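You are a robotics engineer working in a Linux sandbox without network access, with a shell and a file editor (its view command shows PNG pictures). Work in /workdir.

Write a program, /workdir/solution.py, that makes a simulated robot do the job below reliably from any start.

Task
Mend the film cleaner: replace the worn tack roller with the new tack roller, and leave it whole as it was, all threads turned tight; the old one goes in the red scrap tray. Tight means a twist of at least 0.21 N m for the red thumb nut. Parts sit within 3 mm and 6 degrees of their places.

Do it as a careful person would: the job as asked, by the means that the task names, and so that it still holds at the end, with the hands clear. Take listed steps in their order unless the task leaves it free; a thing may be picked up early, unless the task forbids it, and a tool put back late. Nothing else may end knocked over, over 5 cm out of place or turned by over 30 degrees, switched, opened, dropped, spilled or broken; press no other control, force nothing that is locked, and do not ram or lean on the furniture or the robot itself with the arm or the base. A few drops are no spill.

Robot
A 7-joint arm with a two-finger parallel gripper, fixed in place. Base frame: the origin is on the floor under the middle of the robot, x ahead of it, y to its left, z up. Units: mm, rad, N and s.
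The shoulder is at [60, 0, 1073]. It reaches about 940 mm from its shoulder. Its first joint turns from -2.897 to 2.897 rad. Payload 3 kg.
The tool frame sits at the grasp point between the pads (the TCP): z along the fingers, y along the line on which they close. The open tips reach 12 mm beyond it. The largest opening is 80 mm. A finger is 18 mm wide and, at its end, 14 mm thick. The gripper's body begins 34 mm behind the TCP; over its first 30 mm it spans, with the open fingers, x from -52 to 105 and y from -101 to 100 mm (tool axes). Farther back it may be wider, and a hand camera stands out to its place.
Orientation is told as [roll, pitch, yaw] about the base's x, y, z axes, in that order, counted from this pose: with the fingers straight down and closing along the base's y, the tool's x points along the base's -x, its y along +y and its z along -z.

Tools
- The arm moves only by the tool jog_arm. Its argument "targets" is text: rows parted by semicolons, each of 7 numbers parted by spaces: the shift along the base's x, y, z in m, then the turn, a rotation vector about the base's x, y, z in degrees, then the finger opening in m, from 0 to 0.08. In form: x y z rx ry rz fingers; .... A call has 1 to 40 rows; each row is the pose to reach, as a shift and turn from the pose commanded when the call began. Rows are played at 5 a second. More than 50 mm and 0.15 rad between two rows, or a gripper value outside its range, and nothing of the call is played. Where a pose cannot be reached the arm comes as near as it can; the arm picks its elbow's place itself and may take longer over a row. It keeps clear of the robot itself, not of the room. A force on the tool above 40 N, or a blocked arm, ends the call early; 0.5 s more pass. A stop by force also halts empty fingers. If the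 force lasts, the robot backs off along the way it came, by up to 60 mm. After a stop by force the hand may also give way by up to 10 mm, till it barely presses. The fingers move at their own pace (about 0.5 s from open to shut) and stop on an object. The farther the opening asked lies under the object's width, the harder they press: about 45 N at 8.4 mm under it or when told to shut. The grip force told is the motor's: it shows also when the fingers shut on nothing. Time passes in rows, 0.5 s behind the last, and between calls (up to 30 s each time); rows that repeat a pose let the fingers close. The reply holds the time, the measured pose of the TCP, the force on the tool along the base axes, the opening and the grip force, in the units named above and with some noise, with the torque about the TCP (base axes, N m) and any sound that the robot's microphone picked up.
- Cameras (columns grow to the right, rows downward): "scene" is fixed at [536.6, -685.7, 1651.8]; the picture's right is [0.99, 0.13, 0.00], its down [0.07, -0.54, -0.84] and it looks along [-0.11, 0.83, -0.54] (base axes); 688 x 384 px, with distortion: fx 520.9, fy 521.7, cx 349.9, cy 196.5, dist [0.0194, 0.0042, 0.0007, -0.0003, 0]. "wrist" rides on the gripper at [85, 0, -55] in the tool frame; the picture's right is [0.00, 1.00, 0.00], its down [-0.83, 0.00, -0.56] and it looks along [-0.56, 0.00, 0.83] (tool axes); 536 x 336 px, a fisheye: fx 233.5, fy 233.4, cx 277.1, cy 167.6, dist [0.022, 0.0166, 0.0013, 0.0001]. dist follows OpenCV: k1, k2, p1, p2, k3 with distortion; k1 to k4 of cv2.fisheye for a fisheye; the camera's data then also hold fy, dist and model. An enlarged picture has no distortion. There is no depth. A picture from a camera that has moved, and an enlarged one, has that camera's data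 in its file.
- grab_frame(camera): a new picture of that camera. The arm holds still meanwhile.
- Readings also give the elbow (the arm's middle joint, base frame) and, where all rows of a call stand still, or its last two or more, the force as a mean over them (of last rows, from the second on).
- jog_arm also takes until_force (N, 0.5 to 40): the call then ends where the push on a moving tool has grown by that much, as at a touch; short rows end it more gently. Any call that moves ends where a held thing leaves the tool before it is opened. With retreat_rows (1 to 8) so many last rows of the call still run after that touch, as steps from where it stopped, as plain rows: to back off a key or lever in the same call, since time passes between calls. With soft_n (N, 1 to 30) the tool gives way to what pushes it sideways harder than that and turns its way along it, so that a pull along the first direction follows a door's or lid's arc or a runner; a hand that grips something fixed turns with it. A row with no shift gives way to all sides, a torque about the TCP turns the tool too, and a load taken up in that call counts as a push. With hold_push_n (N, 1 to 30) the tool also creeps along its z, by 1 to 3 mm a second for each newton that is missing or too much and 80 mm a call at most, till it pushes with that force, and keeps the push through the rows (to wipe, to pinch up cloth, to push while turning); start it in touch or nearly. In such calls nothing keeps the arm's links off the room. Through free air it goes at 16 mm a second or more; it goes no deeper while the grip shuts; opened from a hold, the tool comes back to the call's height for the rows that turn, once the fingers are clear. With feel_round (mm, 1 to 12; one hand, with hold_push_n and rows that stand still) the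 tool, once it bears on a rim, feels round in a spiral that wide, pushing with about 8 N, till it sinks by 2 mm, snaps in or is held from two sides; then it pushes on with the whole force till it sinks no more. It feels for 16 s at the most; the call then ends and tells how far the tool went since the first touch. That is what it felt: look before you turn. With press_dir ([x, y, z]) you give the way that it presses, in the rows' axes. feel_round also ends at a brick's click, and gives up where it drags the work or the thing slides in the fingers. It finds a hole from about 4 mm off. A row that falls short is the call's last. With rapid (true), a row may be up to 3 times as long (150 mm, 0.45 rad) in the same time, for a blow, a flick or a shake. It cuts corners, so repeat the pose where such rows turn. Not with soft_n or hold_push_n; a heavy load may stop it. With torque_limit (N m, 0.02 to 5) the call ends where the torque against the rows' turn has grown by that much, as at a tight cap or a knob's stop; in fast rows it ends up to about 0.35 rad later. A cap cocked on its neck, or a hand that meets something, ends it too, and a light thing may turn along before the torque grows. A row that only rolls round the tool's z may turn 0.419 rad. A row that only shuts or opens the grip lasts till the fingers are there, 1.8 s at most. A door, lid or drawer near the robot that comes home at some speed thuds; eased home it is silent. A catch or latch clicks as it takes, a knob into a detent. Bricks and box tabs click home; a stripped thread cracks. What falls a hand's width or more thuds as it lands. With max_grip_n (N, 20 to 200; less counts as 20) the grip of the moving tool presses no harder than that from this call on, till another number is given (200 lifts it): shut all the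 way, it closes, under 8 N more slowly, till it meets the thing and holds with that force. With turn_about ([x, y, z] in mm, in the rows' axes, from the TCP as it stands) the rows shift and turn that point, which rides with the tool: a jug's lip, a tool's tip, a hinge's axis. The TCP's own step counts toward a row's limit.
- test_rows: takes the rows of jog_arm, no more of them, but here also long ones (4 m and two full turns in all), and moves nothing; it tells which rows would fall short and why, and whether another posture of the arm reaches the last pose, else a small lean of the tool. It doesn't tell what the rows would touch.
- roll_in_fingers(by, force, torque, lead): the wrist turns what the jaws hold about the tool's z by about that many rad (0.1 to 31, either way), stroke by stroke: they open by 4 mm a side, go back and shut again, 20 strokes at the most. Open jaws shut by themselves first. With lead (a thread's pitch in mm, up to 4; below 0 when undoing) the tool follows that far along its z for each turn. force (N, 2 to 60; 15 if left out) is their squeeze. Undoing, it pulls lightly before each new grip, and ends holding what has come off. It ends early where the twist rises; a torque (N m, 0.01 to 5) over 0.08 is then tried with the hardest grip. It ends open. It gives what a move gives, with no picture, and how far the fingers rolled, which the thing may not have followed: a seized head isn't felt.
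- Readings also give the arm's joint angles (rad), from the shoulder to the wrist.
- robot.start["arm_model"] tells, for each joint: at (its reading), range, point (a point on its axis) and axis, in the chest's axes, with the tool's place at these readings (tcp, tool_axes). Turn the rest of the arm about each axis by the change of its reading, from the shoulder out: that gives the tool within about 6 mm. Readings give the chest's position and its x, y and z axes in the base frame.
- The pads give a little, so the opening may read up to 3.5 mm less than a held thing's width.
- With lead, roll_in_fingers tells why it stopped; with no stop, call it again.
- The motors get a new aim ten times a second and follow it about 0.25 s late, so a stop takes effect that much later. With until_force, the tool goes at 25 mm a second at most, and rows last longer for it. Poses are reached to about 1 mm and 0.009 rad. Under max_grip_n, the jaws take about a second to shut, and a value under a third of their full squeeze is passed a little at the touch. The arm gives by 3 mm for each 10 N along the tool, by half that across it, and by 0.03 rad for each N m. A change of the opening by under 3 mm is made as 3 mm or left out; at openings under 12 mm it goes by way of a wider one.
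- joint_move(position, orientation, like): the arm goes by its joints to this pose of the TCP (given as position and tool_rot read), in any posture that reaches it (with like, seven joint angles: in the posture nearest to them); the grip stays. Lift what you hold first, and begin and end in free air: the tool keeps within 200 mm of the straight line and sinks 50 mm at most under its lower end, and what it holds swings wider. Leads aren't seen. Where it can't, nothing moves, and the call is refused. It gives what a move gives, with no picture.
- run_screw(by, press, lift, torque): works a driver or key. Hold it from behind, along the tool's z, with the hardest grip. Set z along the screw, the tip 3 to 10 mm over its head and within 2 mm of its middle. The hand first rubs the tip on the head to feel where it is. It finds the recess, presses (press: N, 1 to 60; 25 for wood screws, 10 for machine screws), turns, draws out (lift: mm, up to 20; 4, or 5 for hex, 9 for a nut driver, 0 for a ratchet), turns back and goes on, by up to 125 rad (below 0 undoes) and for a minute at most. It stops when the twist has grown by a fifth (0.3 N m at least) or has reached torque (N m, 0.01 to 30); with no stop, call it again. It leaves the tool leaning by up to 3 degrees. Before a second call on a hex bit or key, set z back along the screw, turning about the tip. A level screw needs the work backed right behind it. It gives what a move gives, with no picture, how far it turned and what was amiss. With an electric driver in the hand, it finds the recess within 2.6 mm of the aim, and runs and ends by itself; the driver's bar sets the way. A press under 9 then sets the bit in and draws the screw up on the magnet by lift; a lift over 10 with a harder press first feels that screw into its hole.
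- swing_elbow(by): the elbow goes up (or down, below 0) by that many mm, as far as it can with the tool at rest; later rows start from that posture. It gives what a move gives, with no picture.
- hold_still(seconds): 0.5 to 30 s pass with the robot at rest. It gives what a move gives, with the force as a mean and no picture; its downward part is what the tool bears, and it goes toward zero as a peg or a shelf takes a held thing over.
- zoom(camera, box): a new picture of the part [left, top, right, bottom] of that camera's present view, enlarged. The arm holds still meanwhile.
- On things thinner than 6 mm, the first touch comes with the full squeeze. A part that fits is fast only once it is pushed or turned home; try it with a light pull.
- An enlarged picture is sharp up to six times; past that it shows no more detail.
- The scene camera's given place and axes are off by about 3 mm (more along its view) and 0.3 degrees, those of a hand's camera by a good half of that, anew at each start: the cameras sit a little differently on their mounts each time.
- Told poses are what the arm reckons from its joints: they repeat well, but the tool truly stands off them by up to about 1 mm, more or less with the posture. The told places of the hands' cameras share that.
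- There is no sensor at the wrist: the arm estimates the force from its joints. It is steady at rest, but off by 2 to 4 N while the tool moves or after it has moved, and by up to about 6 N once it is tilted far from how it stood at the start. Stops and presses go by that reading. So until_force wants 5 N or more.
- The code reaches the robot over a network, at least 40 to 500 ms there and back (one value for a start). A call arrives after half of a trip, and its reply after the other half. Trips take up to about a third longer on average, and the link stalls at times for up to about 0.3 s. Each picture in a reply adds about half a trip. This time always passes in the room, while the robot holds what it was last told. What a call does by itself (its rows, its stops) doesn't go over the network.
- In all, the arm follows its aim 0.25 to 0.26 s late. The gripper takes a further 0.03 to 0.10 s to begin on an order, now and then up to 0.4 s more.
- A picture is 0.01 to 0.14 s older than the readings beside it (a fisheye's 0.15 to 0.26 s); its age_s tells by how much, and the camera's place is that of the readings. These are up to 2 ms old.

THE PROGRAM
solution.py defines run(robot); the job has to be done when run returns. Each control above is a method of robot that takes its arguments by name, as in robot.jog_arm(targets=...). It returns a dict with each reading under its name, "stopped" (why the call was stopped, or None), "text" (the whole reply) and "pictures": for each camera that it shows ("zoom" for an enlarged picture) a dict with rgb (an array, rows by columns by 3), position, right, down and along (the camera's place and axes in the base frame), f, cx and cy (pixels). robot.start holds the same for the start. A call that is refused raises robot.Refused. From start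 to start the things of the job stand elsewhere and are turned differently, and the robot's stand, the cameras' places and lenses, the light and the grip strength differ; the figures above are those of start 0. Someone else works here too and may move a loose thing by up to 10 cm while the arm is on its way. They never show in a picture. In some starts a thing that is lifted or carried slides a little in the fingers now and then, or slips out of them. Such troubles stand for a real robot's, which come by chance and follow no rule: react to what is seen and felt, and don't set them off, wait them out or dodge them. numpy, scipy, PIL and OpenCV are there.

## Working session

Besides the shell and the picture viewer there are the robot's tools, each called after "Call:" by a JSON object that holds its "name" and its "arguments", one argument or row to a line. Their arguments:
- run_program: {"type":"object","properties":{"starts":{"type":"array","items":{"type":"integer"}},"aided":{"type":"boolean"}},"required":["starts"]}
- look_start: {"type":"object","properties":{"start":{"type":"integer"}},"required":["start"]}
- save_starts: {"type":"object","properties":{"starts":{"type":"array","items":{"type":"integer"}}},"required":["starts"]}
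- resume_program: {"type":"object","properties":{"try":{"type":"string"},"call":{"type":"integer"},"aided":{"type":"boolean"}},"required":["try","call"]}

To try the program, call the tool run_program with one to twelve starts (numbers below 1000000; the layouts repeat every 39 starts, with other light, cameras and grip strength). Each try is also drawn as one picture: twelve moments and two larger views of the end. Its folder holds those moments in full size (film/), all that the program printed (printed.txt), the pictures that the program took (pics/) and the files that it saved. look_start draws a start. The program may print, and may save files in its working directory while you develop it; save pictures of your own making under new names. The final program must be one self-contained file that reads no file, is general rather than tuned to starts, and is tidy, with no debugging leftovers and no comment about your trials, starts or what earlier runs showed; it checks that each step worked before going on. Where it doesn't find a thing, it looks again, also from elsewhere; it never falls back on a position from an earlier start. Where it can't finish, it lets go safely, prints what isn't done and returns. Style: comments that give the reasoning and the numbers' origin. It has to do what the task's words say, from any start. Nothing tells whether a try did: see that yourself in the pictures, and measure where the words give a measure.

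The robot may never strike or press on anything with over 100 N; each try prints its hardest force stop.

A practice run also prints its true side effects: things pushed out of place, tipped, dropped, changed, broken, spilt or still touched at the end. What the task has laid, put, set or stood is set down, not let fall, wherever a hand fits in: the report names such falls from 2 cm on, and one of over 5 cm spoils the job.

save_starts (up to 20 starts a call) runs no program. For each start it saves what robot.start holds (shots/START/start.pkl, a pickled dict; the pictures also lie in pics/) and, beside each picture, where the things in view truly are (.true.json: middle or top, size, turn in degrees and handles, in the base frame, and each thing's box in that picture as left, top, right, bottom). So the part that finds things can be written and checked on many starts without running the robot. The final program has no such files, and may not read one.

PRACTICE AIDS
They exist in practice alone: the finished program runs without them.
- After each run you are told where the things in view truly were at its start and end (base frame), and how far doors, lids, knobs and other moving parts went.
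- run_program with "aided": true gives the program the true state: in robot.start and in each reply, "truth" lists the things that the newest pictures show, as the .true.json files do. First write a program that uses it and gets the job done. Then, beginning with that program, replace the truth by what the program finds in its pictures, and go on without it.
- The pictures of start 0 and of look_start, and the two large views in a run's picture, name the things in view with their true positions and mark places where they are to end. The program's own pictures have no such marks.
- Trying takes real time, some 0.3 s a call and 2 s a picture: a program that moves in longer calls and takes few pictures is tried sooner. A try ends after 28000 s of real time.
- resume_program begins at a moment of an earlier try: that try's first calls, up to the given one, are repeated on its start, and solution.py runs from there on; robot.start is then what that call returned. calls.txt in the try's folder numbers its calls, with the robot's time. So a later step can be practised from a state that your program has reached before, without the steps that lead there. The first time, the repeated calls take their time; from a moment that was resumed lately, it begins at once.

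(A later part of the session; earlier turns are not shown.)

```bash
cd /workdir && sed -n 290,553p src/f_job.py; cat src/z_dev.py lib.py
```

```text
        self.hover(part, arm.pose)
        self.find(part)

    def regrip(self, part, hold):
        """Changes the grip by way of the table, unless it is near the one wanted."""
        for _ in range(3):
            off = min((inverse(hold) @ inverse(same) for same in likenesses(part, self.arm.grasp)),
                      key=lambda pose: np.linalg.norm(rotvec(pose)))
            lean = np.abs(rotvec(off))
            if np.abs(place(off)).max() < 5 and lean[1] < 6 * DEG and lean[0] < 3 * DEG:
                return
            self.park(part, hold)
            self.pick(part, [(0, hold)] + grips(part))
        raise Mishap(f"the {part.name} cannot be gripped as it has to be")

    # ---- The nuts ---------------------------------------------------------------------

    def over_stud(self, seat):
        """A nut's pose on a stud for which the wrist is in the middle of its range."""
        return level(place(seat), self.arm.bearing(place(seat)) - 135 * DEG)

    def unscrew(self, nut):
        arm, seat = self.arm, self.over_stud(nut.seat)
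        tool = seat @ WORK_GRIPS["nut"]
        arm.opening = nut.width + OPEN_BY
        self.travel(raised(tool, 40))
        arm.settle(raised(tool, 40), within=0.4)
        if arm.creep(UP * (tool[2, 3] - arm.pose[2, 3]), 2, 10) and arm.pose[2, 3] > tool[2, 3] + 3:
            raise Mishap(f"the fingers met something at the {nut.name}")
        # It takes six turns, and one call makes two or three. A nut that does not follow is
        # gripped harder.
        for force in (20, 20, 20, 20, 50, 50, 20, 20):
            arm.roll(by=-31, force=force, lead=-THREAD_PITCH)
            if arm.gap < nut.width + 3:
                break
        else:
            raise Mishap(f"the {nut.name} does not come off")
        self.close_on(nut, at_height(seat, seat[2, 3] + THREAD_LENGTH))
        if arm.creep(UP * 15, 1, 15):
            part, arm.held = arm.held, None
            part.seat = self.seats[part]
            arm.fingers(nut.width + OPEN_BY)
            raise Mishap(f"the {nut.name} still hangs on its thread")
        self.inspect((0.5, 0.5, 3, 0, 0, 0))

    def screw_on(self, nut):
        arm, seat = self.arm, self.over_stud(self.seats[nut])
        self.regrip(nut, WORK_GRIPS["nut"])
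        # On the thread's start it sits 4 mm lower than on top of the stud.
        start = raised(seat, THREAD_LENGTH)
        start = max(likenesses(nut, start), key=lambda pose: (pose @ inverse(arm.grasp))[:3, 0] @ seat[:3, 0])
        self.travel(raised(start, 12) @ inverse(arm.grasp))
        self.inspect((1, 0.5, 0.7, 0, 0, 0))
        for aside in ASIDE:
            tool = start @ shift(*np.multiply(aside, 1.4), 0) @ inverse(arm.grasp)
            arm.go(raised(tool, 9))
            arm.settle(raised(tool, 9))
            arm.creep(UP * -13, 0.5, 7)
            if arm.pose[2, 3] < tool[2, 3] + 2.2:
                break
            arm.creep(UP * 5, 1, 20)
        else:
            raise Mishap(f"the {nut.name} does not go onto its stud")
        arm.held, nut.pose, nut.seat = None, seat, self.seats[nut]
        self.tighten(nut)

    def tighten(self, nut):
        """Turns until the twist has risen in two calls running, and sees that the nut is down."""
        arm, stops = self.arm, 0
        for _ in range(9):
            reply = arm.roll(by=31, force=20, lead=THREAD_PITCH, torque=TIGHT)
            stops = stops + 1 if "twist" in (reply["stopped"] or "") else 0
            if stops == 2:
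                break
            # The fingers follow the nut down, but their tips stay 5 mm over the bar.
            arm.go(shift(*(place(nut.seat) + UP * 9 - place(arm.pose))) @ arm.pose, step=2)
        arm.creep(UP * 30, 5, 20)
        if stops < 2 or not self.seated(nut, nut.seat):
            raise Mishap(f"the {nut.name} is not down and tight")

    # ---- Rollers and bar --------------------------------------------------------------

    def scrap(self, part):
        """Lays the worn roller in the tray, once a look from just over it shows the tray still there."""
        arm, tray = self.arm, self.tray
        for _ in range(6):
            holds = [inverse(arm.grasp)] + [hold for _, hold in grips(part, rolls=(0,))]
            pose, hold = self.bench.plan_scrapping(part, tray, holds)
            if hold is not holds[0]:
                self.regrip(part, hold)
                continue
            self.travel(raised(pose @ hold, 42))
            self.inspect()
            seen, share = self.fit_lying(tray, [self.look_past()], tray.pose)
            if share < FOUND or np.linalg.norm(place(seen) - place(tray.pose)) > 6:
                self.search(tray)
                continue
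            self.set_down(pose)
            if not self.in_tray(part):
                raise Mishap(f"the {part.name} does not lie in the tray")
            return
        raise Mishap("the tray does not stay in one place")

    def look_past(self):
        arm = self.arm
        view = arm.look()
        return view.behind([(arm.pose @ arm.grasp, -arm.held.half - 2, arm.held.half + 2)]) if arm.held else view

    def in_tray(self, part):
        """Whether a roller lies flat on the tray's floor, where its edges show against the red."""
        self.hover(self.tray, self.arm.pose)
        view = self.arm.look()
        self.spot(self.tray, [view], self.tray.pose)
        was = inverse(self.tray.pose) @ part.pose
        solids = roller("", "", "not red", "not red").solids
        for x, y, yaw in ((*place(was)[:2], heading(was)), (0, 0, 0), (0, -22, 0), (0, 22, 0), (0, 0, 0.2), (0, 0, -0.2)):
            guess = self.tray.pose @ level((x, y, 7), yaw)
            pose, share, _ = fit([view], solids, guess, (10, 10, 2, 0, 0, 0.1), (12, 8, 4, 2))
            ends_at = moved(inverse(self.tray.pose) @ pose, [(-89, 0, 0), (89, 0, 0)])
            if share > FOUND and np.all(np.abs(ends_at - (0, 0, 7)) < (112, 42, 6)):
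                part.pose = pose
                return True
        return False

    def line_up(self, part, pose):
        """Brings the held part to a pose over the machine, by how it sits in the fingers now."""
        arm = self.arm
        self.regrip(part, WORK_GRIPS[part.kind])
        pose = max(likenesses(part, pose), key=lambda same: (same @ inverse(arm.grasp))[:3, 0] @ self.frame[:3, 0])
        for _ in range(3):
            self.travel(raised(pose, 16) @ inverse(arm.grasp))
            self.inspect()
            before = arm.grasp
            self.regrip(part, WORK_GRIPS[part.kind])
            if arm.grasp is before:
                break
        arm.go(pose @ inverse(arm.grasp), step=8)
        arm.settle(pose @ inverse(arm.grasp), ends(part, arm.grasp))

    def height_over(self, seat):
        return (self.arm.pose @ self.arm.grasp)[2, 3] - seat[2, 3]

    def slide_in(self, part, seat):
        """Lowers a roller down the slots, which leave its blocks about 0.4 mm of play.

        A push of 3 N on one end turns it in the pads, too little for the arm to feel, so the
        slots' chamfers cannot guide it: it sways through their mouths, and a picture tells
        whether an end has been left hanging.
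        """
        arm = self.arm
        for _ in range(3):
            stopped = arm.creep(UP * -10, 0.35, 18, (0.7, 0.7), self.frame)
            self.inspect()
            if stopped or tilt(arm.pose @ arm.grasp) > 7 * DEG:
                return False
        for _ in range(3):
            if self.height_over(seat) > 10:
                arm.creep(UP * (7 - self.height_over(seat)), 1.5, 15, (0.4, 0.4), self.frame)
            arm.creep(UP * (-4 - self.height_over(seat)), 0.5, 15, (0.4, 0.4), self.frame)
            self.inspect()
            if self.height_over(seat) < 1.8 and tilt(arm.pose @ arm.grasp) < 1.5 * DEG:
                return True
            arm.creep(UP * 2, 1, 20)
        return False

    def slip_over(self, part, seat):
        """Lowers the bar over the studs; its holes leave 0.7 mm of play."""
        arm = self.arm
        if not arm.creep(UP * -10, 0.5, 10, (0.5, 0.5), self.frame):
            arm.creep(UP * (-4 - self.height_over(seat)), 0.8, 10)
        self.inspect()
        return self.height_over(seat) < 2 and tilt(arm.pose @ arm.grasp) < 1.5 * DEG

    def put_in(self, part):
        """Sets a roller or the bar into its seat, and lets go only when it is down."""
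        arm, seat = self.arm, self.seats[part]
        top, lower = (STUD_TOP, self.slip_over) if part is self.bar else (POST_TOP, self.slide_in)
        mouth = self.frame @ shift(z=top + part.half[2] + 3)
        for aside in ASIDE:
            self.line_up(part, mouth @ shift(*np.multiply(aside, 0.7), 0))
            if lower(part, seat):
                part.pose = part.seat = seat
                self.let_go()
                if not self.seated(part, seat):
                    raise Mishap(f"the {part.name} is not down in its seat")
                return
            arm.creep(UP * (16 - self.height_over(mouth)), 2, 30)
        raise Mishap(f"the {part.name} does not go in")

    # ---- The whole --------------------------------------------------------------------

    def take(self, part):
        if part.lost_at is not None:
            self.recover(part)
        if part.seat is None:
            self.pick(part, grips(part))
        elif part.kind == "nut":
            self.unscrew(part)
        else:
            self.lift_out(part)

    def recover(self, part):
        part.pose, part.lost_at = level(place(at_height(part.lost_at, self.frame[2, 3] + part.half[2])), heading(part.lost_at)), None
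        self.travel(self.within_reach(at_height(self.arm.pose, self.frame[2, 3] + 220)))
        self.find(part)

    def get_clear(self):
        """Straight up, until nothing is near the hand."""
        arm = self.arm
        rise = self.frame[2, 3] + 200 - arm.pose[2, 3]
        if rise > 0:
            arm.creep(UP * rise, 5, 30)

    def bring(self, part, put):
        """One step of the job. After a mishap it starts over from how things are then."""
        for _ in range(6):
            try:
                if self.arm.held is not part:
                    self.take(part)
                return put(part)
            except Mishap as mishap:
                print(f"Trying again: {mishap}.")
                with contextlib.suppress(Mishap):
                    self.get_clear()
        raise Mishap(f"the {part.name} could not be brought to its place")

    def steps(self):
        off = [(f"take off the {part.name}", part, self.park) for part in (*self.nuts, self.bar, self.white)]
        back = [(f"put in the {part.name}", part, self.put_in) for part in (self.new, self.white, self.bar)]
        return (off + [("lay the worn tack roller in the tray", self.worn, self.scrap)] + back
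                + [(f"tighten the {nut.name}", nut, self.screw_on) for nut in self.nuts])

    def finish(self):
        """Leaves nothing in the hand, and the hand clear."""
        if self.bench is None:
            return
        with contextlib.suppress(Mishap):
            self.get_clear()
            if self.arm.held:
                self.park(self.arm.held)
            self.travel(self.overview(0, -120))


def way_off(pose, tool):
    """The way in which open fingers leave a part: back along them, but not along the part."""
    return unit(pose[:3, 0] * (tool[:3, 2] @ pose[:3, 0]) - tool[:3, 2])


def ends(part, grasp):
    """The part's two ends in the tool frame."""
    return moved(grasp, np.outer((-0.9, 0.9), part.half * (1, 0, 0)))


def run(robot):
    job = Job(robot)
    steps = job.steps()
    try:
        job.prepare()
        while steps:
            job.bring(*steps[0][1:])
            print(f"Done: {steps.pop(0)[0]}.")
    except (Mishap, robot.Refused) as trouble:
        print(f"Stopped: {trouble}. Not done: {'; '.join(step[0] for step in steps)}.")
    job.finish()


# ---- dev wrapper
import pickle, time, traceback, os
np.set_printoptions(precision=2, suppress=True, linewidth=200)
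_log = open('log.txt', 'a'); _S = dict(n=0, pic=0, job=None, truth={}, depth=0)
def L(*a):
    j = _S['job']; t = j.arm.reply['t'] if j else 0
    _log.write(f"{t:7.1f} #{_S['n']} " + ' ' * _S['depth'] + ' '.join(str(x) for x in a) + '\n'); _log.flush()
def uv(p):
    j = _S['job']; m = inverse(j.frame) @ p if j and j.frame is not None else p
    if m[2, 2] < 0: m = m @ FINGERS_DOWN @ turn(z=np.pi)
    return '(%.1f %.1f %.1f|r%.1f p%.1f y%.1f)' % (*place(m), *Rotation.from_matrix(m[:3, :3]).as_euler('xyz', degrees=True))
class Spy:
    def __init__(s, robot): s.robot = robot; s.start = robot.start; s.Refused = robot.Refused
    def __getattr__(s, name):
        def call(**k):
            _S['n'] += 1; r = getattr(s.robot, name)(**k)
            for t in r.get('truth') or []:
                if 'centre' in t and (t['name'].split()[0] in ('new', 'worn', 'white', 'yellow', 'red')):
                    _S['truth'].setdefault(_S['n'], []).append(t)
            extra = [l for l in r['text'].split('\n') if any(w in l for w in ('sound', 'heard', 'out of reach', 'thud'))]
            if r.get('stopped') or extra or name in ('roll_in_fingers', 'swing_elbow'):
                L('>', name, {a: b for a, b in k.items() if a != 'targets'}, (r.get('stopped') or '').replace('the force on the tool changed by as much as was asked','FORCE')[:60].split(';')[0], extra, r.get('force'), r.get('finger_gap'), r.get('fingers rolled', ''), 'z', r.get('position', [0] * 3)[2], 'j3,7', r.get('joint angles', [0] * 7)[2::4], r['text'].split('\n')[0][:100] if name == 'swing_elbow' else '', r.get('t'))
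            return r
        return call
def tr(part):
    j = _S['job']; T = _S['truth'].get(max(_S['truth'], default=0), []); key = dict(left='red th', right='red th', bridge='yellow', scrap='red sc').get(part.name.split()[0], part.name.split()[0])
    return ['T(%.0f %.0f %.0f y%.0f t%s)' % (*moved(inverse(j.frame), t['centre']), t['yaw'] - heading(j.frame) / DEG, t.get('tilt')) for t in T if t['name'].startswith(key)] or ''
def wrap(cls, name, after=None):
    f = getattr(cls, name)
    def g(self, *a, **k):
        if not after: L(name, *[x.name if isinstance(x, Part) else uv(x) if isinstance(x, np.ndarray) and x.shape == (4, 4) else '' for x in a])
        _S['depth'] += 1
        try: r = f(self, *a, **k)
        except Mishap as e: L('!!', name, e); raise
        finally: _S['depth'] -= 1
        if after: L(name, *after(self, r, *a))
        return r
    setattr(cls, name, g)
for n in 'pick lift_out park set_down unscrew screw_on tighten scrap put_in line_up search recover get_clear'.split(): wrap(Job, n)
wrap(Job, 'spot', lambda j, r, p, *a: (p.name, r, r and uv(p.pose), _S.get('share'), tr(p)))
wrap(Job, 'fit_lying', lambda j, r, p, *a: (uv(r[0]), round(r[1], 2)))
wrap(Job, 'seated', lambda j, r, p, *a: (p.name, r, uv(_S['pose']), _S['share'], tr(p)))
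wrap(Job, 'in_tray', lambda j, r, p, *a: (p.name, r, uv(_S['pose']), _S['share'], tr(p)))
wrap(Job, 'inspect', lambda j, r, *a: (r, 'part', uv(j.arm.pose @ j.arm.grasp), 'raw', uv(_S['pose']), _S['share'], 'hold', np.round(place(inverse(j.arm.grasp)), 1), 'tool', uv(j.arm.pose), tr(j.arm.held)))
wrap(Job, 'close_on', lambda j, r, p, *a: (p.name, j.arm.gap, j.arm.reply['grip_force'], uv(j.arm.pose)))
wrap(Job, 'slide_in', lambda j, r, *a: (r,)); wrap(Job, 'slip_over', lambda j, r, *a: (r,))
wrap(Job, 'measure_machine', lambda j, r: (place(j.frame), heading(j.frame) / DEG, _S['share'], place(j.arm.mount @ inverse(MOUNT)), tr(j.bar)))
wrap(Arm, 'settle', lambda a, r, t, *x: (uv(a.pose), 'want', uv(t), 'j3', a.reply['joint angles'][2]))
wrap(Bench, 'plan_pick', lambda b, r, *a: (uv(r[0] @ r[1]), r[2]))
wrap(Bench, 'plan_scrapping', lambda b, r, *a: (uv(r[0]), uv(r[0] @ r[1])))
wrap(Bench, 'route', lambda b, r, *a: (len(r), '%.0f' % (min(r[0][2, 3], r[-2][2, 3]) - b.frame[2, 3]), uv(r[-1])))
_fit = fit
def fit(*a, **k):
    r = _fit(*a, **k); _S['share'] = round(float(r[1]), 2); _S['pose'] = r[0]; return r
_look = Arm.look
def look(self):
    v = _look(self); j = _S['job']; n = _S['n']
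    pickle.dump(dict(picture=v.picture, pose=v.pose, screens=v.screens, tool=self.pose, frame=j.frame, grasp=self.grasp, held=self.held and self.held.name), open(f'v{n:04d}.pkl', 'wb'))
    return v
Arm.look = look
def dump(j):
    d = dict(frame=j.frame, mount=j.arm.mount, opening=j.arm.opening, held=j.arm.held and j.arm.held.name, grasp=j.arm.grasp, n=_S['n'], shoulder=j.arm.shoulder,
             parts=[(p.pose, p.seat, p.lost_at, j.seats.get(p)) for p in j.parts], bench={k: v for k, v in vars(j.bench).items() if k in ('clutter', 'open_table')})
    pickle.dump(d, open(f"state{_S['n']:04d}.pkl", 'wb'))
_bring = Job.bring
def bring(self, part, put):
    dump(self); L('=====', part.name); return _bring(self, part, put)
Job.bring = bring
_init = Job.__init__
def init(self, robot):
    _init(self, robot); _S['job'] = self
Job.__init__ = init
_run = run
def run(robot):
    t0 = time.time()
    try: _run(Spy(robot))
    finally: L('end; real', int(time.time() - t0), 'cpu', int(time.process_time()))
import glob,pickle,sys,os,re
exec(''.join(open(f).read() for f in sorted(glob.glob('/workdir/src/[a-f]_*.py'))))
np.set_printoptions(precision=2, suppress=True, linewidth=200)
def lview(f):
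    d=pickle.load(open(f,'rb')); return View(d['picture'],d['pose'],d['screens']),d
def lstate(run,i=0):
    return pickle.load(open(sorted(glob.glob(run+'/state*.pkl'))[i],'rb'))
def toimg(a):  # grid[u,v] -> picture with v up
    return np.ascontiguousarray(np.swapaxes(a,0,1)[::-1])
def draw(v,solids,pose,s=2,crop=None,col=(0,255,0),im=None):
    if im is None: im=cv2.resize(v.picture['rgb'],None,fx=s,fy=s,interpolation=cv2.INTER_CUBIC)
    eye=moved(inverse(pose),place(v.pose))
    for so in solids:
        for q in v.project(moved(pose,outline(so,eye)[0])):
            if q[0]>=0: cv2.circle(im,tuple(np.round(((q+.5)*s-.5)*16).astype(int)),12,col,-1,cv2.LINE_AA,4)
    return im if crop is None else im[crop[1]*s:crop[3]*s,crop[0]*s:crop[2]*s]
def sheet(ims,cols,out='pics/v.png',w=None):
    if w: ims=[cv2.resize(i,(w,int(w*i.shape[0]/i.shape[1])),interpolation=cv2.INTER_AREA) for i in ims]
    h=max(i.shape[0] for i in ims); w=max(i.shape[1] for i in ims); W=np.zeros((h*((len(ims)+cols-1)//cols),w*cols,3),np.uint8)
    for k,i in enumerate(ims): W[h*(k//cols):h*(k//cols)+i.shape[0],w*(k%cols):w*(k%cols)+i.shape[1]]=i
    cv2.imwrite(out,W[...,::-1])
def shares(views,solids,pose,reach=1.2):
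    out=[]
    for v in views:
        row=[]
        for n,pts,nor,pix in find_edges(v,solids,pose,reach):
            m=np.sum(moved(inverse(v.pose)@pose,pts)*nor,axis=1)/np.hypot(0.2,0.35*pix)
            row.append('%d/%d/%d'%((np.abs(m)<3).sum(),len(m),n))
        out.append(row)
    return out
def drawe(v,solids,pose,reach,s=4,crop=None):
    im=draw(v,solids,pose,s,col=(0,255,255))
    for n,pts,nor,pix in find_edges(v,solids,pose,reach):
        c=moved(inverse(v.pose)@pose,pts); c=c-nor*np.sum(c*nor,axis=1)[:,None]
        for q in v.project(moved(v.pose,c)):
            if q[0]>=0: cv2.circle(im,tuple(np.round(((q+.5)*s-.5)*16).astype(int)),24,(255,0,255),-1,cv2.LINE_AA,4)
    if crop is None:
        q=v.project(moved(pose,np.vstack([x.corners for x in solids]))); q=q[q[:,0]>=0]
        crop=[max(int(a),0) for a in (*(q.min(0)-12),*(q.max(0)+12))]
    return im[crop[1]*s:crop[3]*s,crop[0]*s:crop[2]*s]
```

```bash
cd /workdir && ls runs | tail -12; cut -c1-230 runs/023_start0/log.txt | grep -v -E "route|fit_lying" | sed -n 1,400p
```

```text
022_start22
022_start27
022_start31
022_start47
022_start52
022_start7
023_start0
023_start22
023_start27
023_start31
023_start47
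023_start7
   67.4 #37 measure_machine [470.1  491.34 739.59] -44.99622478466269 0.91 [-0.91  1.12 -1.22] ['T(0 -0 122 y-0 t0)']
   67.4 #37 spot scrap tray True (291.9 28.2 16.7|r0.1 p0.1 y0.1) 1.0 ['T(290 31 15 y-0 t0)']
   67.4 #37 spot new tack roller True (-395.0 -67.8 16.5|r0.0 p0.0 y65.2) 0.93 ['T(-397 -67 18 y-115 t0)']
   67.4 #37 ===== left thumb nut
   67.4 #37 unscrew left thumb nut
   87.3 #48  settle (-112.0 -0.2 182.8|r-0.1 p0.2 y-30.3) want (-112.0 0.0 182.5|r0.0 p0.0 y-30.1) j3 0.173
   92.2 #50  > roll_in_fingers {'by': -31, 'force': 20, 'lead': -1.25}  [] [0.1, 0.6, -0.2] 45.5 -15.533 z 884.5 j3,7 [0.869, -3.337]  160.1
  160.1 #51  > roll_in_fingers {'by': -31, 'force': 20, 'lead': -1.25}  [] [-0.5, 2.1, -1.4] 45.5 -15.708 z 888.2 j3,7 [0.911, -3.323]  235.7
  235.7 #52  > roll_in_fingers {'by': -31, 'force': 20, 'lead': -1.25} it has come off its thread and is still held [] [1.5, 1.9, -0.7] 29.5 -9.425 z 895.6 j3,7 [0.925, -3.321]  281.7
  283.2 #53  close_on left thumb nut 29.1 43.5 (-111.6 -0.4 156.0|r-0.7 p0.0 y140.6)
  288.1 #56  inspect True part (-108.5 -3.0 161.7|r0.0 p0.0 y-30.1) raw (-111.9 0.6 159.1|r0.0 p0.0 y-30.1) 0.05 hold [-4.2  0.6  9.2] tool (-111.9 -0.4 170.9|r-0.7 p0.0 y140.6) ['T(-112 0 164 y168 t1)', 'T(112 -0 137 y-0 t0)']
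  288.1 #56 park left thumb nut
  298.7 #59  inspect True part (-235.5 -61.0 36.3|r0.0 p0.2 y-179.8) raw (-235.6 -61.2 36.3|r0.0 p0.2 y-179.8) 0.87 hold [ 0.4 -0.1  6.2] tool (-235.9 -60.9 42.5|r-0.7 p-0.2 y-9.1) ['T(-235 -60 36 y18 t1)', 'T(112 -0 137 y-0 t0)']
  298.7 #59  set_down (-240.0 -60.0 8.5|r0.0 p0.0 y180.0)
  300.4 #61   > jog_arm {'until_force': 7} stopped in row 16: FORCE [] [0.7, 1.7, -0.2] 29.1  z 754.7 j3,7 [0.421, -0.62]  304.4
  312.5 #66  spot left thumb nut True (-239.9 -59.2 8.3|r0.0 p0.0 y178.4) 1.0 ['T(-240 -60 9 y17 t0)', 'T(112 -0 137 y-0 t0)']
  312.5 #66 ===== right thumb nut
  312.5 #66 unscrew right thumb nut
  317.9 #67  settle (112.0 0.3 182.6|r-0.1 p-0.1 y-49.6) want (112.0 0.0 182.5|r0.0 p0.0 y-49.9) j3 0.297
  322.8 #69  > roll_in_fingers {'by': -31, 'force': 20, 'lead': -1.25}  [] [-0.4, 0.3, -1.8] 44.9 -15.533 z 884.8 j3,7 [0.848, -3.341]  389.4
  389.4 #70  > roll_in_fingers {'by': -31, 'force': 20, 'lead': -1.25}  [] [0.1, 0.6, -0.5] 44.7 -15.708 z 887.6 j3,7 [0.867, -3.346]  463.7
  463.7 #71  > roll_in_fingers {'by': -31, 'force': 20, 'lead': -1.25} it has come off its thread and is still held [] [-1.3, 0.3, -2.4] 28.7 -9.425 z 893.9 j3,7 [0.883, -3.356]  508.6
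  510.1 #72  close_on right thumb nut 28.5 43.6 (111.5 -0.1 155.4|r-0.2 p-0.4 y121.3)
  515.0 #75  inspect False part (111.5 -0.6 157.9|r0.0 p0.0 y-49.9) raw (111.0 -0.7 159.8|r0.0 p0.0 y-49.9) 0.08 hold [-0.2 -0.  11.9] tool (111.4 -0.5 169.8|r-0.2 p-0.4 y121.3) ['T(-240 -60 9 y17 t0)', 'T(112 -0 165 y166 t1)']
  515.0 #75 park right thumb nut
  525.0 #78  inspect True part (104.4 -149.0 39.8|r0.1 p-0.1 y-179.7) raw (104.4 -149.3 39.8|r0.1 p-0.1 y-179.7) 0.93 hold [-1.   0.1  5.4] tool (105.4 -149.2 45.2|r-0.3 p-0.3 y-8.5) ['T(-240 -60 9 y17 t0)', 'T(106 -150 40 y36 t1)
  525.0 #78  set_down (105.0 -150.0 8.5|r0.0 p0.0 y180.0)
  526.8 #80   > jog_arm {'until_force': 7} stopped in row 15: FORCE [] [0.5, 1.2, 1.4] 28.5  z 753.3 j3,7 [0.398, -1.031]  530.5
  538.8 #85  spot right thumb nut True (106.5 -149.6 8.4|r0.0 p0.0 y177.8) 1.0 ['T(-240 -60 9 y17 t0)', 'T(106 -150 9 y36 t0)']
  538.8 #85 ===== bridge bar
  538.8 #85 lift_out bridge bar
  545.4 #89  settle (30.0 -0.5 162.4|r0.3 p0.0 y-0.0) want (30.0 0.0 162.3|r0.0 p0.0 y-0.0) j3 0.691
  551.2 #91  close_on bridge bar 39.6 45.2 (29.7 -0.3 129.8|r0.3 p0.0 y-0.0)
  556.8 #94  inspect True part (1.2 -0.1 157.4|r0.0 p-0.8 y-0.0) raw (1.2 -0.3 157.4|r0.3 p-0.8 y-0.3) 0.93 hold [29.  -0.   7.6] tool (30.1 -0.1 165.3|r0.3 p-0.1 y-0.0) ['T(0 -0 157 y-0 t0)']
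  556.8 #94 park bridge bar
  563.8 #97  inspect True part (-132.7 -180.2 31.4|r-0.1 p0.5 y0.2) raw (-120.4 -180.5 43.2|r0.3 p6.7 y0.1) 0.09 hold [41.9 -0.   7.5] tool (-90.8 -180.1 38.5|r0.2 p0.7 y0.2) ['T(-120 -180 31 y-0 t1)']
  563.8 #97  set_down (-120.0 -180.0 6.0|r0.0 p0.0 y0.0)
  565.9 #99   > jog_arm {'until_force': 7} stopped in row 13: FORCE [] [-1.5, 1.1, -2.2] 39.6  z 753.5 j3,7 [0.482, -0.716]  569.2
  577.3 #104  spot bridge bar True (-107.8 -178.6 6.7|r0.0 p0.0 y0.2) 1.0 ['T(-108 -179 6 y-0 t0)']
  577.3 #104 ===== white adhesive roll
  577.3 #104 lift_out white adhesive roll
  577.3 #105  > swing_elbow {'by': 100}  ['out of reach, approached as far as the arm can: row 1'] [1.6, 1.0, -0.2] 49.7  z 913.8 j3,7 [0.74, -0.716] t: 578.9 578.9
  584.9 #108  settle (2.8 0.3 129.4|r-0.2 p-12.7 y0.1) want (3.0 0.0 129.0|r0.0 p-13.0 y-0.0) j3 0.539
  590.8 #110  close_on white adhesive roll 33.3 44.7 (2.6 0.5 96.8|r-0.2 p-12.8 y0.1)
  599.9 #113  inspect True part (1.1 -0.1 168.4|r-0.0 p-0.1 y0.0) raw (1.1 -0.4 168.4|r0.8 p-0.1 y-0.0) 0.93 hold [ 2.1 -0.  -0.7] tool (3.2 -0.1 167.7|r-0.2 p-12.8 y0.1) ['T(1 0 168 y-0 t0)']
  599.9 #113 park white adhesive roll
  607.6 #116  inspect True part (284.5 -120.2 43.8|r0.0 p0.3 y0.1) raw (284.5 -120.5 43.8|r0.3 p0.3 y-0.0) 0.95 hold [ 2.3 -0.  -1.4] tool (286.7 -120.2 42.4|r-0.2 p-12.7 y0.1) ['T(284 -120 43 y-0 t0)']
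  607.6 #116  set_down (285.0 -120.0 18.0|r0.0 p0.0 y0.0)
  609.3 #118   > jog_arm {'until_force': 7} stopped in row 13: FORCE [] [-0.9, 2.1, 0.2] 33.3  z 757.3 j3,7 [0.283, -1.253]  612.7
  620.7 #123  spot white adhesive roll True (285.0 -118.8 18.5|r0.0 p0.0 y0.0) 0.79 ['T(284 -119 18 y-0 t0)']
  620.7 #123 ===== worn tack roller
  620.7 #123 lift_out worn tack roller
  631.3 #128  settle (3.1 0.3 93.2|r0.1 p-13.2 y0.1) want (3.0 0.0 93.0|r0.0 p-13.0 y-0.0) j3 0.49
  637.1 #130  close_on worn tack roller 33.4 44.9 (2.9 -0.1 61.1|r0.1 p-12.7 y-0.2)
  650.6 #134  inspect True part (0.9 -0.3 168.8|r0.0 p3.1 y-0.3) raw (0.9 -0.6 168.8|r0.3 p3.1 y-0.4) 0.97 hold [ 2.2  0.  -1. ] tool (3.0 -0.3 167.7|r0.1 p-12.7 y-0.3) ['T(0 -0 168 y-0 t3)']
  650.6 #134 scrap worn tack roller
  650.6 #134  plan_scrapping (299.9 28.2 23.7|r-0.1 p-0.1 y-179.9) (297.7 28.2 22.7|r0.0 p-16.0 y-179.9)
  664.0 #138  inspect True part (298.9 28.7 68.9|r0.0 p-13.1 y-179.9) raw (299.2 28.8 68.4|r0.4 p12.8 y-180.0) 0.2 hold [ 0.8  0.  -4.3] tool (297.2 28.7 64.9|r0.1 p-16.0 y-179.9) ['T(299 29 65 y180 t0)']
  666.0 #140  search scrap tray
  674.7 #143   spot scrap tray True (320.2 28.6 16.8|r-0.8 p0.1 y0.2) 0.56 ['T(290 31 15 y-0 t0)']
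  674.7 #143  plan_scrapping (320.2 28.7 25.6|r-5.2 p-0.1 y-179.8) (319.4 29.1 21.3|r-5.2 p-2.9 y-179.6)
  683.9 #146  inspect True part (321.0 28.7 65.6|r-5.3 p13.8 y178.9) raw (321.0 29.1 65.7|r-5.4 p13.8 y178.9) 0.9 hold [ 2.4  0.  -1.8] tool (319.1 28.9 63.3|r-5.1 p-2.7 y-179.6) ['T(322 29 64 y179 t14)']
  685.8 #148  set_down (320.2 28.7 25.6|r-5.2 p-0.1 y-179.8)
  687.6 #150   > jog_arm {'until_force': 7} stopped in row 5: FORCE [] [0.4, -0.8, -0.8] 33.5  z 775.1 j3,7 [0.216, 0.988]  689.4
  689.4 #151   > jog_arm {'until_force': 13} stopped in row 9: FORCE [] [-1.1, -0.9, -0.5] 33.5  z 775.0 j3,7 [0.215, 0.988]  691.9
  691.9 #151   !! set_down something lies where the worn tack roller was to go
  691.9 #151  !! scrap something lies where the worn tack roller was to go
  691.9 #151 get_clear
  699.3 #152 scrap worn tack roller
  699.3 #152  plan_scrapping (320.3 19.7 25.7|r-6.8 p0.1 y0.2) (322.6 19.5 23.9|r-7.0 p-16.4 y2.2)
  711.4 #156  inspect True part (321.2 19.8 68.9|r-7.0 p9.1 y-1.0) raw (321.2 19.4 68.9|r-6.5 p9.1 y-1.1) 1.0 hold [ 2.6  0.  -2.5] tool (323.3 19.5 66.0|r-7.1 p-16.3 y2.1) ['T(321 19 67 y-1 t11)']
  713.0 #158  search scrap tray
  721.5 #161   spot scrap tray True (295.2 28.7 16.0|r0.1 p0.8 y0.2) 1.0 ['T(292 30 15 y-0 t0)']
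  721.5 #161  plan_scrapping (295.3 28.7 23.0|r0.1 p0.8 y0.2) (297.8 28.7 20.4|r0.2 p-24.9 y0.1)
  730.7 #164  inspect True part (295.2 29.0 64.6|r0.7 p1.1 y0.0) raw (295.2 28.8 64.6|r1.2 p1.1 y-0.0) 0.76 hold [ 2.6  0.  -2.6] tool (297.7 29.1 61.9|r0.8 p-24.8 y-0.3) ['T(295 29 63 y-0 t1)']
  732.3 #166  set_down (295.3 28.7 23.0|r0.1 p0.8 y0.2)
  734.4 #168   > jog_arm {'until_force': 7} stopped in row 14: FORCE [] [-0.7, 1.0, -1.9] 33.5  z 761.1 j3,7 [0.3, -1.185]  737.9
  745.7 #173   spot scrap tray True (292.2 30.2 15.1|r0.3 p0.1 y-0.3) 1.0 ['T(292 30 15 y-0 t0)']
  745.7 #173  in_tray worn tack roller True (295.8 28.9 23.3|r0.3 p0.1 y0.4) 0.82 ['T(295 29 22 y-0 t0)']
  745.7 #173 ===== new tack roller
  745.7 #173 pick new tack roller 
  745.7 #173  plan_pick (-393.8 -65.1 16.5|r0.0 p-13.0 y65.2) 55.5
  759.6 #177  spot new tack roller True (-396.9 -66.8 18.2|r0.0 p0.0 y65.6) 0.82 ['T(-397 -67 18 y-115 t0)']
  759.6 #177  plan_pick (-395.7 -64.1 18.2|r0.0 p-13.0 y65.6) 55.5
  759.6 #178  > swing_elbow {'by': 100}  ['out of reach, approached as far as the arm can: row 1'] [1.0, 1.4, -1.2] 55.6  z 915.2 j3,7 [0.248, -1.6] t: 762.0 762.0
  767.0 #182  settle (-395.3 -64.6 49.4|r0.0 p-12.9 y65.5) want (-394.7 -64.6 48.7|r0.0 p-13.0 y65.4) j3 0.264
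  772.6 #184  close_on new tack roller 33.4 44.8 (-394.8 -64.9 17.6|r0.1 p-12.9 y65.5)
  774.5 #185 put_in new tack roller
  774.5 #185  line_up new tack roller (0.0 0.0 136.5|r0.0 p0.0 y0.0)
  783.1 #188   inspect True part (0.0 -0.5 152.3|r-0.3 p-0.3 y0.2) raw (0.0 -0.9 152.4|r-0.1 p-0.3 y0.0) 1.0 hold [ 2.8  0.  -1. ] tool (2.8 -0.5 151.4|r-0.1 p-13.1 y0.2) ['T(0 -0 152 y180 t0)']
  787.3 #191   settle (2.7 -0.0 135.0|r0.2 p-12.8 y0.1) want (2.8 0.0 135.5|r0.1 p-12.8 y-0.0) j3 0.045
  795.0 #194   inspect True part (-0.3 0.3 126.8|r0.1 p-0.2 y0.1) raw (-0.3 -0.0 126.8|r0.2 p-0.2 y0.0) 0.97 hold [ 2.8  0.  -1. ] tool (2.5 0.3 125.8|r0.2 p-12.7 y0.1) ['T(-1 0 126 y180 t0)']
  803.1 #197   inspect True part (0.4 -0.1 116.4|r0.0 p-0.8 y0.1) raw (0.4 -0.4 116.4|r0.2 p-0.8 y0.0) 0.8 hold [ 2.2  0.  -1.1] tool (2.6 -0.1 115.4|r0.2 p-12.8 y0.1) ['T(-1 0 116 y180 t0)']
  811.3 #200   inspect True part (-0.6 -0.0 106.7|r0.0 p-0.3 y0.1) raw (-0.9 -0.4 108.6|r-0.0 p3.7 y0.2) 0.53 hold [ 3.3  0.  -1.1] tool (2.7 -0.0 105.6|r0.2 p-12.8 y0.1) ['T(-1 0 106 y180 t1)']
  824.4 #204   inspect True part (-0.2 0.5 58.6|r0.1 p-7.8 y0.1) raw (-0.2 0.1 62.1|r0.4 p1.5 y0.0) 0.21 hold [ 3.1 -0.   0.9] tool (2.8 0.5 60.0|r0.3 p-12.7 y0.0) ['T(-1 0 61 y180 t0)']
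  829.0 #208   inspect True part (-0.2 0.5 58.6|r0.1 p-8.1 y0.1) raw (-0.1 0.2 61.5|r0.0 p0.3 y0.1) 0.39 hold [ 3.  -0.   0.8] tool (2.7 0.5 59.8|r0.3 p-12.7 y0.0) ['T(-1 0 61 y180 t0)']
  833.8 #212   inspect True part (-0.1 0.5 55.1|r0.0 p-8.0 y0.1) raw (-0.1 0.1 61.4|r0.0 p0.1 y0.0) 0.45 hold [ 3.4 -0.   4. ] tool (2.7 0.5 59.6|r0.2 p-12.7 y0.0) ['T(-1 0 61 y180 t0)']
  835.8 #213  slide_in False
  847.0 #215  line_up new tack roller (0.7 0.0 136.5|r0.0 p0.0 y0.0)
  847.0 #215   park new tack roller (17.1 -677.7 -739.6|r0.0 p-13.0 y45.0)
  855.1 #218    inspect True part (241.5 -209.7 47.4|r0.1 p6.5 y-0.1) raw (241.5 -210.1 47.4|r0.2 p6.5 y-0.3) 0.93 hold [ 2.4  0.  -0.4] tool (243.9 -209.7 46.7|r0.3 p-4.8 y-0.2) ['T(241 -210 48 y180 t8)']
  855.1 #218    set_down (240.0 -210.0 18.0|r0.0 p0.0 y0.0)
  857.0 #220     > jog_arm {'until_force': 7} stopped in row 15: FORCE [] [0.6, 0.9, -2.3] 33.4  z 756.8 j3,7 [-0.34, -1.646]  860.6
  868.6 #225    spot new tack roller True (239.3 -209.8 18.3|r0.0 p0.0 y-0.1) 0.85 ['T(239 -210 18 y180 t0)']
  868.6 #225   pick new tack roller 
  868.6 #225    plan_pick (242.3 -209.8 18.3|r0.0 p-13.0 y-0.1) 55.5
  872.5 #228    spot new tack roller True (239.5 -209.7 18.7|r0.0 p0.0 y-0.2) 0.85 ['T(239 -210 18 y180 t0)']
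  872.5 #228    plan_pick (242.5 -209.7 18.7|r0.0 p-13.0 y-0.2) 55.5
  883.0 #236    settle (242.2 -210.8 48.2|r0.2 p-12.8 y-0.0) want (242.4 -210.5 48.5|r0.0 p-13.0 y-0.2) j3 -0.394
  888.4 #238    close_on new tack roller 33.5 45.3 (242.4 -210.5 18.1|r0.2 p-12.8 y-0.0)
  897.8 #242   inspect True part (0.7 -0.7 153.1|r-0.1 p-0.1 y0.0) raw (0.7 -1.0 153.1|r0.2 p-0.1 y-0.2) 1.0 hold [ 3.   0.  -0.3] tool (3.8 -0.7 152.8|r0.2 p-12.9 y-0.0) ['T(0 -0 152 y180 t0)']
  903.0 #246   settle (3.6 0.1 137.3|r0.2 p-12.9 y-0.0) want (3.7 0.0 136.2|r0.2 p-12.8 y-0.1) j3 -0.195
  910.8 #249   inspect True part (0.9 -0.2 127.3|r0.2 p0.5 y-0.3) raw (0.9 -0.6 127.2|r0.4 p0.5 y-0.4) 1.0 hold [ 3.   0.  -0.4] tool (3.9 -0.2 126.8|r0.4 p-12.6 y-0.4) ['T(0 -0 127 y180 t1)']
  918.9 #252   inspect True part (0.9 -0.4 117.3|r0.2 p0.1 y-0.2) raw (0.9 -0.7 117.3|r0.2 p0.1 y-0.3) 0.9 hold [ 2.8  0.  -0.4] tool (3.6 -0.4 116.9|r0.4 p-12.7 y-0.3) ['T(0 -0 117 y180 t0)']
  927.0 #255   inspect True part (-0.4 -0.1 105.9|r0.2 p-3.1 y-0.2) raw (-0.3 -0.6 109.4|r0.2 p4.5 y-0.1) 0.47 hold [ 3.9 -0.   1. ] tool (3.4 -0.2 107.1|r0.4 p-12.7 y-0.3) ['T(0 -0 107 y180 t0)']
  940.0 #259   inspect True part (3.6 0.0 61.3|r0.2 p-0.3 y-0.2) raw (3.6 -0.3 61.3|r0.3 p-0.3 y-0.3) 0.79 hold [ 0.5  0.  -0.2] tool (4.1 0.0 61.1|r0.4 p-12.6 y-0.3) ['T(1 0 61 y180 t0)']
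  940.0 #259  slide_in True
  952.7 #264  seated new tack roller True (0.8 -0.1 61.2|r0.0 p-0.1 y-0.0) 0.99 ['T(0 -0 61 y180 t0)']
  952.7 #264 ===== white adhesive roll
  952.7 #264 pick white adhesive roll 
  952.7 #264  plan_pick (288.0 -118.8 18.5|r0.0 p-13.0 y0.0) 55.5
  960.1 #267  spot white adhesive roll True (285.1 -118.6 18.4|r0.0 p0.0 y0.1) 0.77 ['T(284 -119 18 y-0 t0)']
  960.1 #267  plan_pick (288.1 -118.5 18.4|r0.0 p-13.0 y0.1) 55.5
  968.2 #273  settle (288.3 -118.9 49.2|r-0.4 p-12.8 y-0.2) want (288.1 -119.4 49.1|r0.0 p-13.0 y-0.0) j3 -0.274
  973.8 #275  close_on white adhesive roll 33.1 44.9 (287.9 -118.9 19.0|r-0.4 p-12.7 y-0.2)
  975.7 #276 put_in white adhesive roll
  975.7 #276  line_up white adhesive roll (0.0 0.0 136.5|r0.0 p0.0 y0.0)
  983.2 #279   inspect True part (-1.5 -0.4 152.8|r0.3 p0.6 y0.1) raw (-1.5 -0.7 152.8|r0.4 p0.6 y0.1) 0.77 hold [ 3.9 -0.  -0.3] tool (2.4 -0.4 152.5|r-0.1 p-12.5 y0.1) ['T(-1 -0 152 y-0 t0)']
  988.4 #283   settle (3.9 -0.1 136.0|r-0.4 p-13.4 y-0.0) want (3.9 -0.0 136.2|r-0.5 p-13.2 y0.1) j3 -0.141
  996.2 #286   inspect True part (-0.0 0.5 126.3|r0.1 p-0.1 y-0.1) raw (-0.0 0.2 126.3|r0.3 p-0.1 y-0.1) 0.82 hold [ 3.9 -0.  -0.4] tool (3.8 0.5 125.9|r-0.4 p-13.4 y-0.0) ['T(-1 0 125 y-0 t1)']
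 1004.2 #289   inspect True part (0.8 -0.0 116.7|r0.1 p-0.6 y-0.1) raw (0.8 -0.4 116.7|r0.2 p-0.6 y-0.2) 0.87 hold [ 2.9 -0.  -0.3] tool (3.7 -0.0 116.4|r-0.4 p-13.4 y-0.0) ['T(-1 0 115 y-0 t1)']
 1012.3 #292   inspect True part (0.6 -0.2 105.7|r0.1 p-2.5 y-0.1) raw (0.6 -0.4 105.7|r0.2 p-2.5 y-0.4) 0.81 hold [3.3 0.  0.7] tool (3.8 -0.2 106.5|r-0.4 p-13.4 y-0.0) ['T(-1 0 106 y-0 t0)']
 1019.9 #295   inspect True part (2.4 0.8 98.2|r0.1 p-0.2 y0.0) raw (2.4 0.5 98.2|r0.8 p-0.2 y-0.2) 0.87 hold [ 1.6 -0.  -0.3] tool (4.0 0.8 97.9|r-0.4 p-13.4 y0.1) ['T(0 1 97 y-0 t0)']
 1019.9 #295  slide_in True
 1032.5 #300  seated white adhesive roll True (0.3 -0.1 98.0|r-0.0 p-0.1 y0.0) 0.98 ['T(-1 0 97 y-0 t0)']
 1032.5 #300 ===== bridge bar
 1032.5 #300 pick bridge bar 
 1032.5 #300  plan_pick (-77.8 -178.5 15.2|r0.0 p0.0 y0.2) 61.8
 1039.9 #303  spot bridge bar True (-108.0 -178.6 6.8|r0.0 p0.0 y0.1) 1.0 ['T(-108 -179 6 y-0 t0)']
 1039.9 #303  plan_pick (-78.0 -178.5 15.3|r0.0 p0.0 y0.1) 61.8
 1046.8 #308  settle (-78.1 -179.3 45.5|r-0.2 p-0.1 y0.2) want (-77.6 -179.2 45.5|r0.0 p0.0 y-0.0) j3 -0.021
 1052.4 #310  close_on bridge bar 39.6 45.3 (-77.7 -179.4 15.5|r-0.3 p-0.1 y0.3)
 1054.3 #311 put_in bridge bar
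 1054.3 #311  line_up bridge bar (0.0 0.0 149.0|r0.0 p0.0 y0.0)
 1060.3 #314   inspect True part (0.4 0.4 165.1|r0.2 p-0.0 y-0.0) raw (0.4 0.2 165.1|r0.6 p-0.0 y-0.3) 0.93 hold [29.7  0.   9.1] tool (30.1 0.4 174.2|r-0.1 p0.1 y-0.0) ['T(-1 0 165 y-0 t0)']
 1070.2 #322   settle (29.5 0.0 158.5|r-0.3 p0.1 y-0.0) want (29.7 0.0 158.1|r-0.3 p0.1 y-0.0) j3 -0.094
 1075.0 #324   > jog_arm {'until_force': 10} stopped in row 26: FORCE [] [0.3, -0.2, -1.2] 39.6  z 871.1 j3,7 [-0.082, -1.571]  1080.9
 1082.2 #326   inspect True part (-8.9 0.6 122.5|r-0.0 p-0.1 y-0.0) raw (-8.9 0.4 122.5|r-0.1 p-0.1 y-0.2) 0.9 hold [38.7  0.   8.9] tool (29.8 0.6 131.5|r-0.3 p0.2 y-0.0) ['T(-1 0 122 y-0 t0)']
 1082.2 #326  slip_over True
 1093.1 #331  seated bridge bar True (-0.3 0.0 122.6|r-0.0 p-0.0 y0.0) 0.94 ['T(-1 1 122 y-0 t0)']
 1093.1 #331 ===== left thumb nut
 1093.1 #331 pick left thumb nut 
 1093.1 #331  plan_pick (-239.9 -59.2 14.3|r0.0 p0.0 y-31.6) 51.2
 1099.2 #334  spot left thumb nut True (-239.4 -59.1 8.4|r0.0 p0.0 y178.7) 1.0 ['T(-240 -60 9 y17 t0)', 'T(106 -150 9 y36 t0)']
 1099.2 #334  plan_pick (-239.4 -59.1 14.4|r0.0 p0.0 y-31.3) 51.2
 1104.9 #338  settle (-240.8 -59.4 44.1|r-0.1 p0.3 y-31.4) want (-240.7 -59.8 44.1|r0.0 p0.0 y-31.3) j3 -0.026
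 1110.3 #340  close_on left thumb nut 28.6 45.2 (-240.1 -59.6 13.8|r-0.1 p0.2 y-31.4)
 1112.2 #341 screw_on left thumb nut
 1117.6 #344  inspect True part (-111.1 -0.1 156.9|r-0.1 p-0.3 y-30.2) raw (-111.3 -0.4 156.9|r-0.1 p-0.3 y-30.2) 0.85 hold [-0.3  0.   4.7] tool (-111.3 0.0 161.6|r-0.2 p-0.1 y-30.3) ['T(-111 0 156 y18 t0)', 'T(106 -150 9 y36 t0)
 1130.2 #355  settle (-112.0 0.4 157.5|r0.4 p0.3 y-30.3) want (-112.2 0.2 157.2|r-0.1 p0.2 y-30.2) j3 -0.077
 1130.2 #356  > jog_arm {'until_force': 7} stopped in row 23: FORCE [] [0.2, 0.7, 2.2] 28.5  z 889.0 j3,7 [-0.075, -0.813]  1135.5
 1135.5 #356  tighten left thumb nut
 1135.5 #357   > roll_in_fingers {'by': 31, 'force': 20, 'lead': 1.25, 'torque': 0.33}  [] [-1.2, 1.0, -0.5] 44.7 18.675 z 885.6 j3,7 [-0.274, 2.077]  1198.9
 1199.8 #359   > roll_in_fingers {'by': 31, 'force': 20, 'lead': 1.25, 'torque': 0.33}  [] [0.4, 0.6, 0.7] 44.7 15.708 z 883.5 j3,7 [-0.264, 2.068]  1261.9
 1263.0 #361   > roll_in_fingers {'by': 31, 'force': 20, 'lead': 1.25, 'torque': 0.33} the twist at the wrist rose to the torque asked for [] [-0.8, -0.6, 1.0] 44.5 3.211 z 884.9 j3,7 [0.335, -0.553]  1304.9
 1305.9 #363   > roll_in_fingers {'by': 31, 'force': 20, 'lead': 1.25, 'torque': 0.33}  [] [0.1, 1.7, 0.2] 44.5 15.533 z 885.0 j3,7 [-0.389, 2.066]  1370.2
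 1371.3 #365   > roll_in_fingers {'by': 31, 'force': 20, 'lead': 1.25, 'torque': 0.33} the twist at the wrist rose to the torque asked for [] [1.2, 1.3, 1.6] 46.1 0.855 z 883.7 j3,7 [0.079, -0.005]  1394.8
 1396.0 #367   > roll_in_fingers {'by': 31, 'force': 20, 'lead': 1.25, 'torque': 0.33} the twist at the wrist rose to the torque asked for [] [0.1, 0.5, -0.3] 45.1 1.03 z 884.2 j3,7 [0.113, -0.01]  1412.3
 1417.5 #371   seated left thumb nut True (-112.0 0.0 136.5|r0.0 p0.0 y0.0) 0.99 ['T(-112 0 137 y8 t0)', 'T(106 -150 9 y36 t0)']
 1417.5 #371 ===== right thumb nut
 1417.5 #371 pick right thumb nut 
 1417.5 #371  plan_pick (106.5 -149.6 14.4|r0.0 p0.0 y-62.2) 51.2
 1423.4 #374  spot right thumb nut True (107.1 -150.1 8.3|r0.0 p0.0 y177.6) 1.0 ['T(-112 0 137 y8 t0)', 'T(106 -150 9 y36 t0)']
 1423.4 #374  plan_pick (107.1 -150.1 14.3|r0.0 p0.0 y-62.4) 51.2
 1428.9 #378  settle (105.8 -150.1 44.0|r0.1 p0.2 y-62.2) want (105.7 -150.0 44.2|r0.0 p0.0 y-62.4) j3 0.021
 1434.3 #380  close_on right thumb nut 28.7 45.4 (106.1 -149.8 14.0|r0.1 p0.2 y-62.5)
 1436.2 #381 screw_on right thumb nut
 1441.6 #384  inspect True part (112.0 -0.8 156.4|r-0.1 p0.3 y-50.2) raw (111.7 -1.0 156.4|r-0.1 p0.3 y-50.2) 0.92 hold [-0.3 -0.   5. ] tool (111.8 -0.5 161.4|r0.1 p0.5 y-50.3) ['T(-112 0 137 y8 t0)', 'T(112 -0 156 y49 t0)']
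 1449.7 #391  settle (111.8 0.3 158.0|r-0.1 p0.1 y-50.2) want (111.8 0.3 157.5|r0.1 p0.2 y-50.0) j3 0.086
 1449.7 #392  > jog_arm {'until_force': 7} stopped in row 17: FORCE [] [1.8, 2.5, 1.3] 28.5  z 889.2 j3,7 [0.056, -0.757]  1453.8
 1453.8 #392  tighten right thumb nut
 1453.8 #393   > roll_in_fingers {'by': 31, 'force': 20, 'lead': 1.25, 'torque': 0.33}  [] [0.3, -0.2, -0.8] 44.7 18.675 z 886.7 j3,7 [-0.304, 2.079]  1516.8
 1517.9 #395   > roll_in_fingers {'by': 31, 'force': 20, 'lead': 1.25, 'torque': 0.33}  [] [-1.2, -0.5, -0.2] 44.7 15.708 z 881.1 j3,7 [-0.29, 2.07]  1579.2
 1580.7 #397   > roll_in_fingers {'by': 31, 'force': 20, 'lead': 1.25, 'torque': 0.33} the twist at the wrist rose to the torque asked for [] [-0.2, 0.8, 0.4] 44.7 3.648 z 884.3 j3,7 [0.401, -1.215]  1625.5
 1626.5 #399   > roll_in_fingers {'by': 31, 'force': 20, 'lead': 1.25, 'torque': 0.33} the twist at the wrist rose to the torque asked for [] [-1.0, 0.3, -0.5] 44.5 13.16 z 885.5 j3,7 [0.206, -0.684]  1690.3
 1696.6 #403   seated right thumb nut True (112.1 0.0 136.6|r0.0 p0.0 y0.0) 0.97 ['T(-112 0 137 y8 t0)', 'T(112 -0 137 y30 t0)']
 1696.6 #403 get_clear
 1701.9 #405 end; real 1295 cpu 27
```

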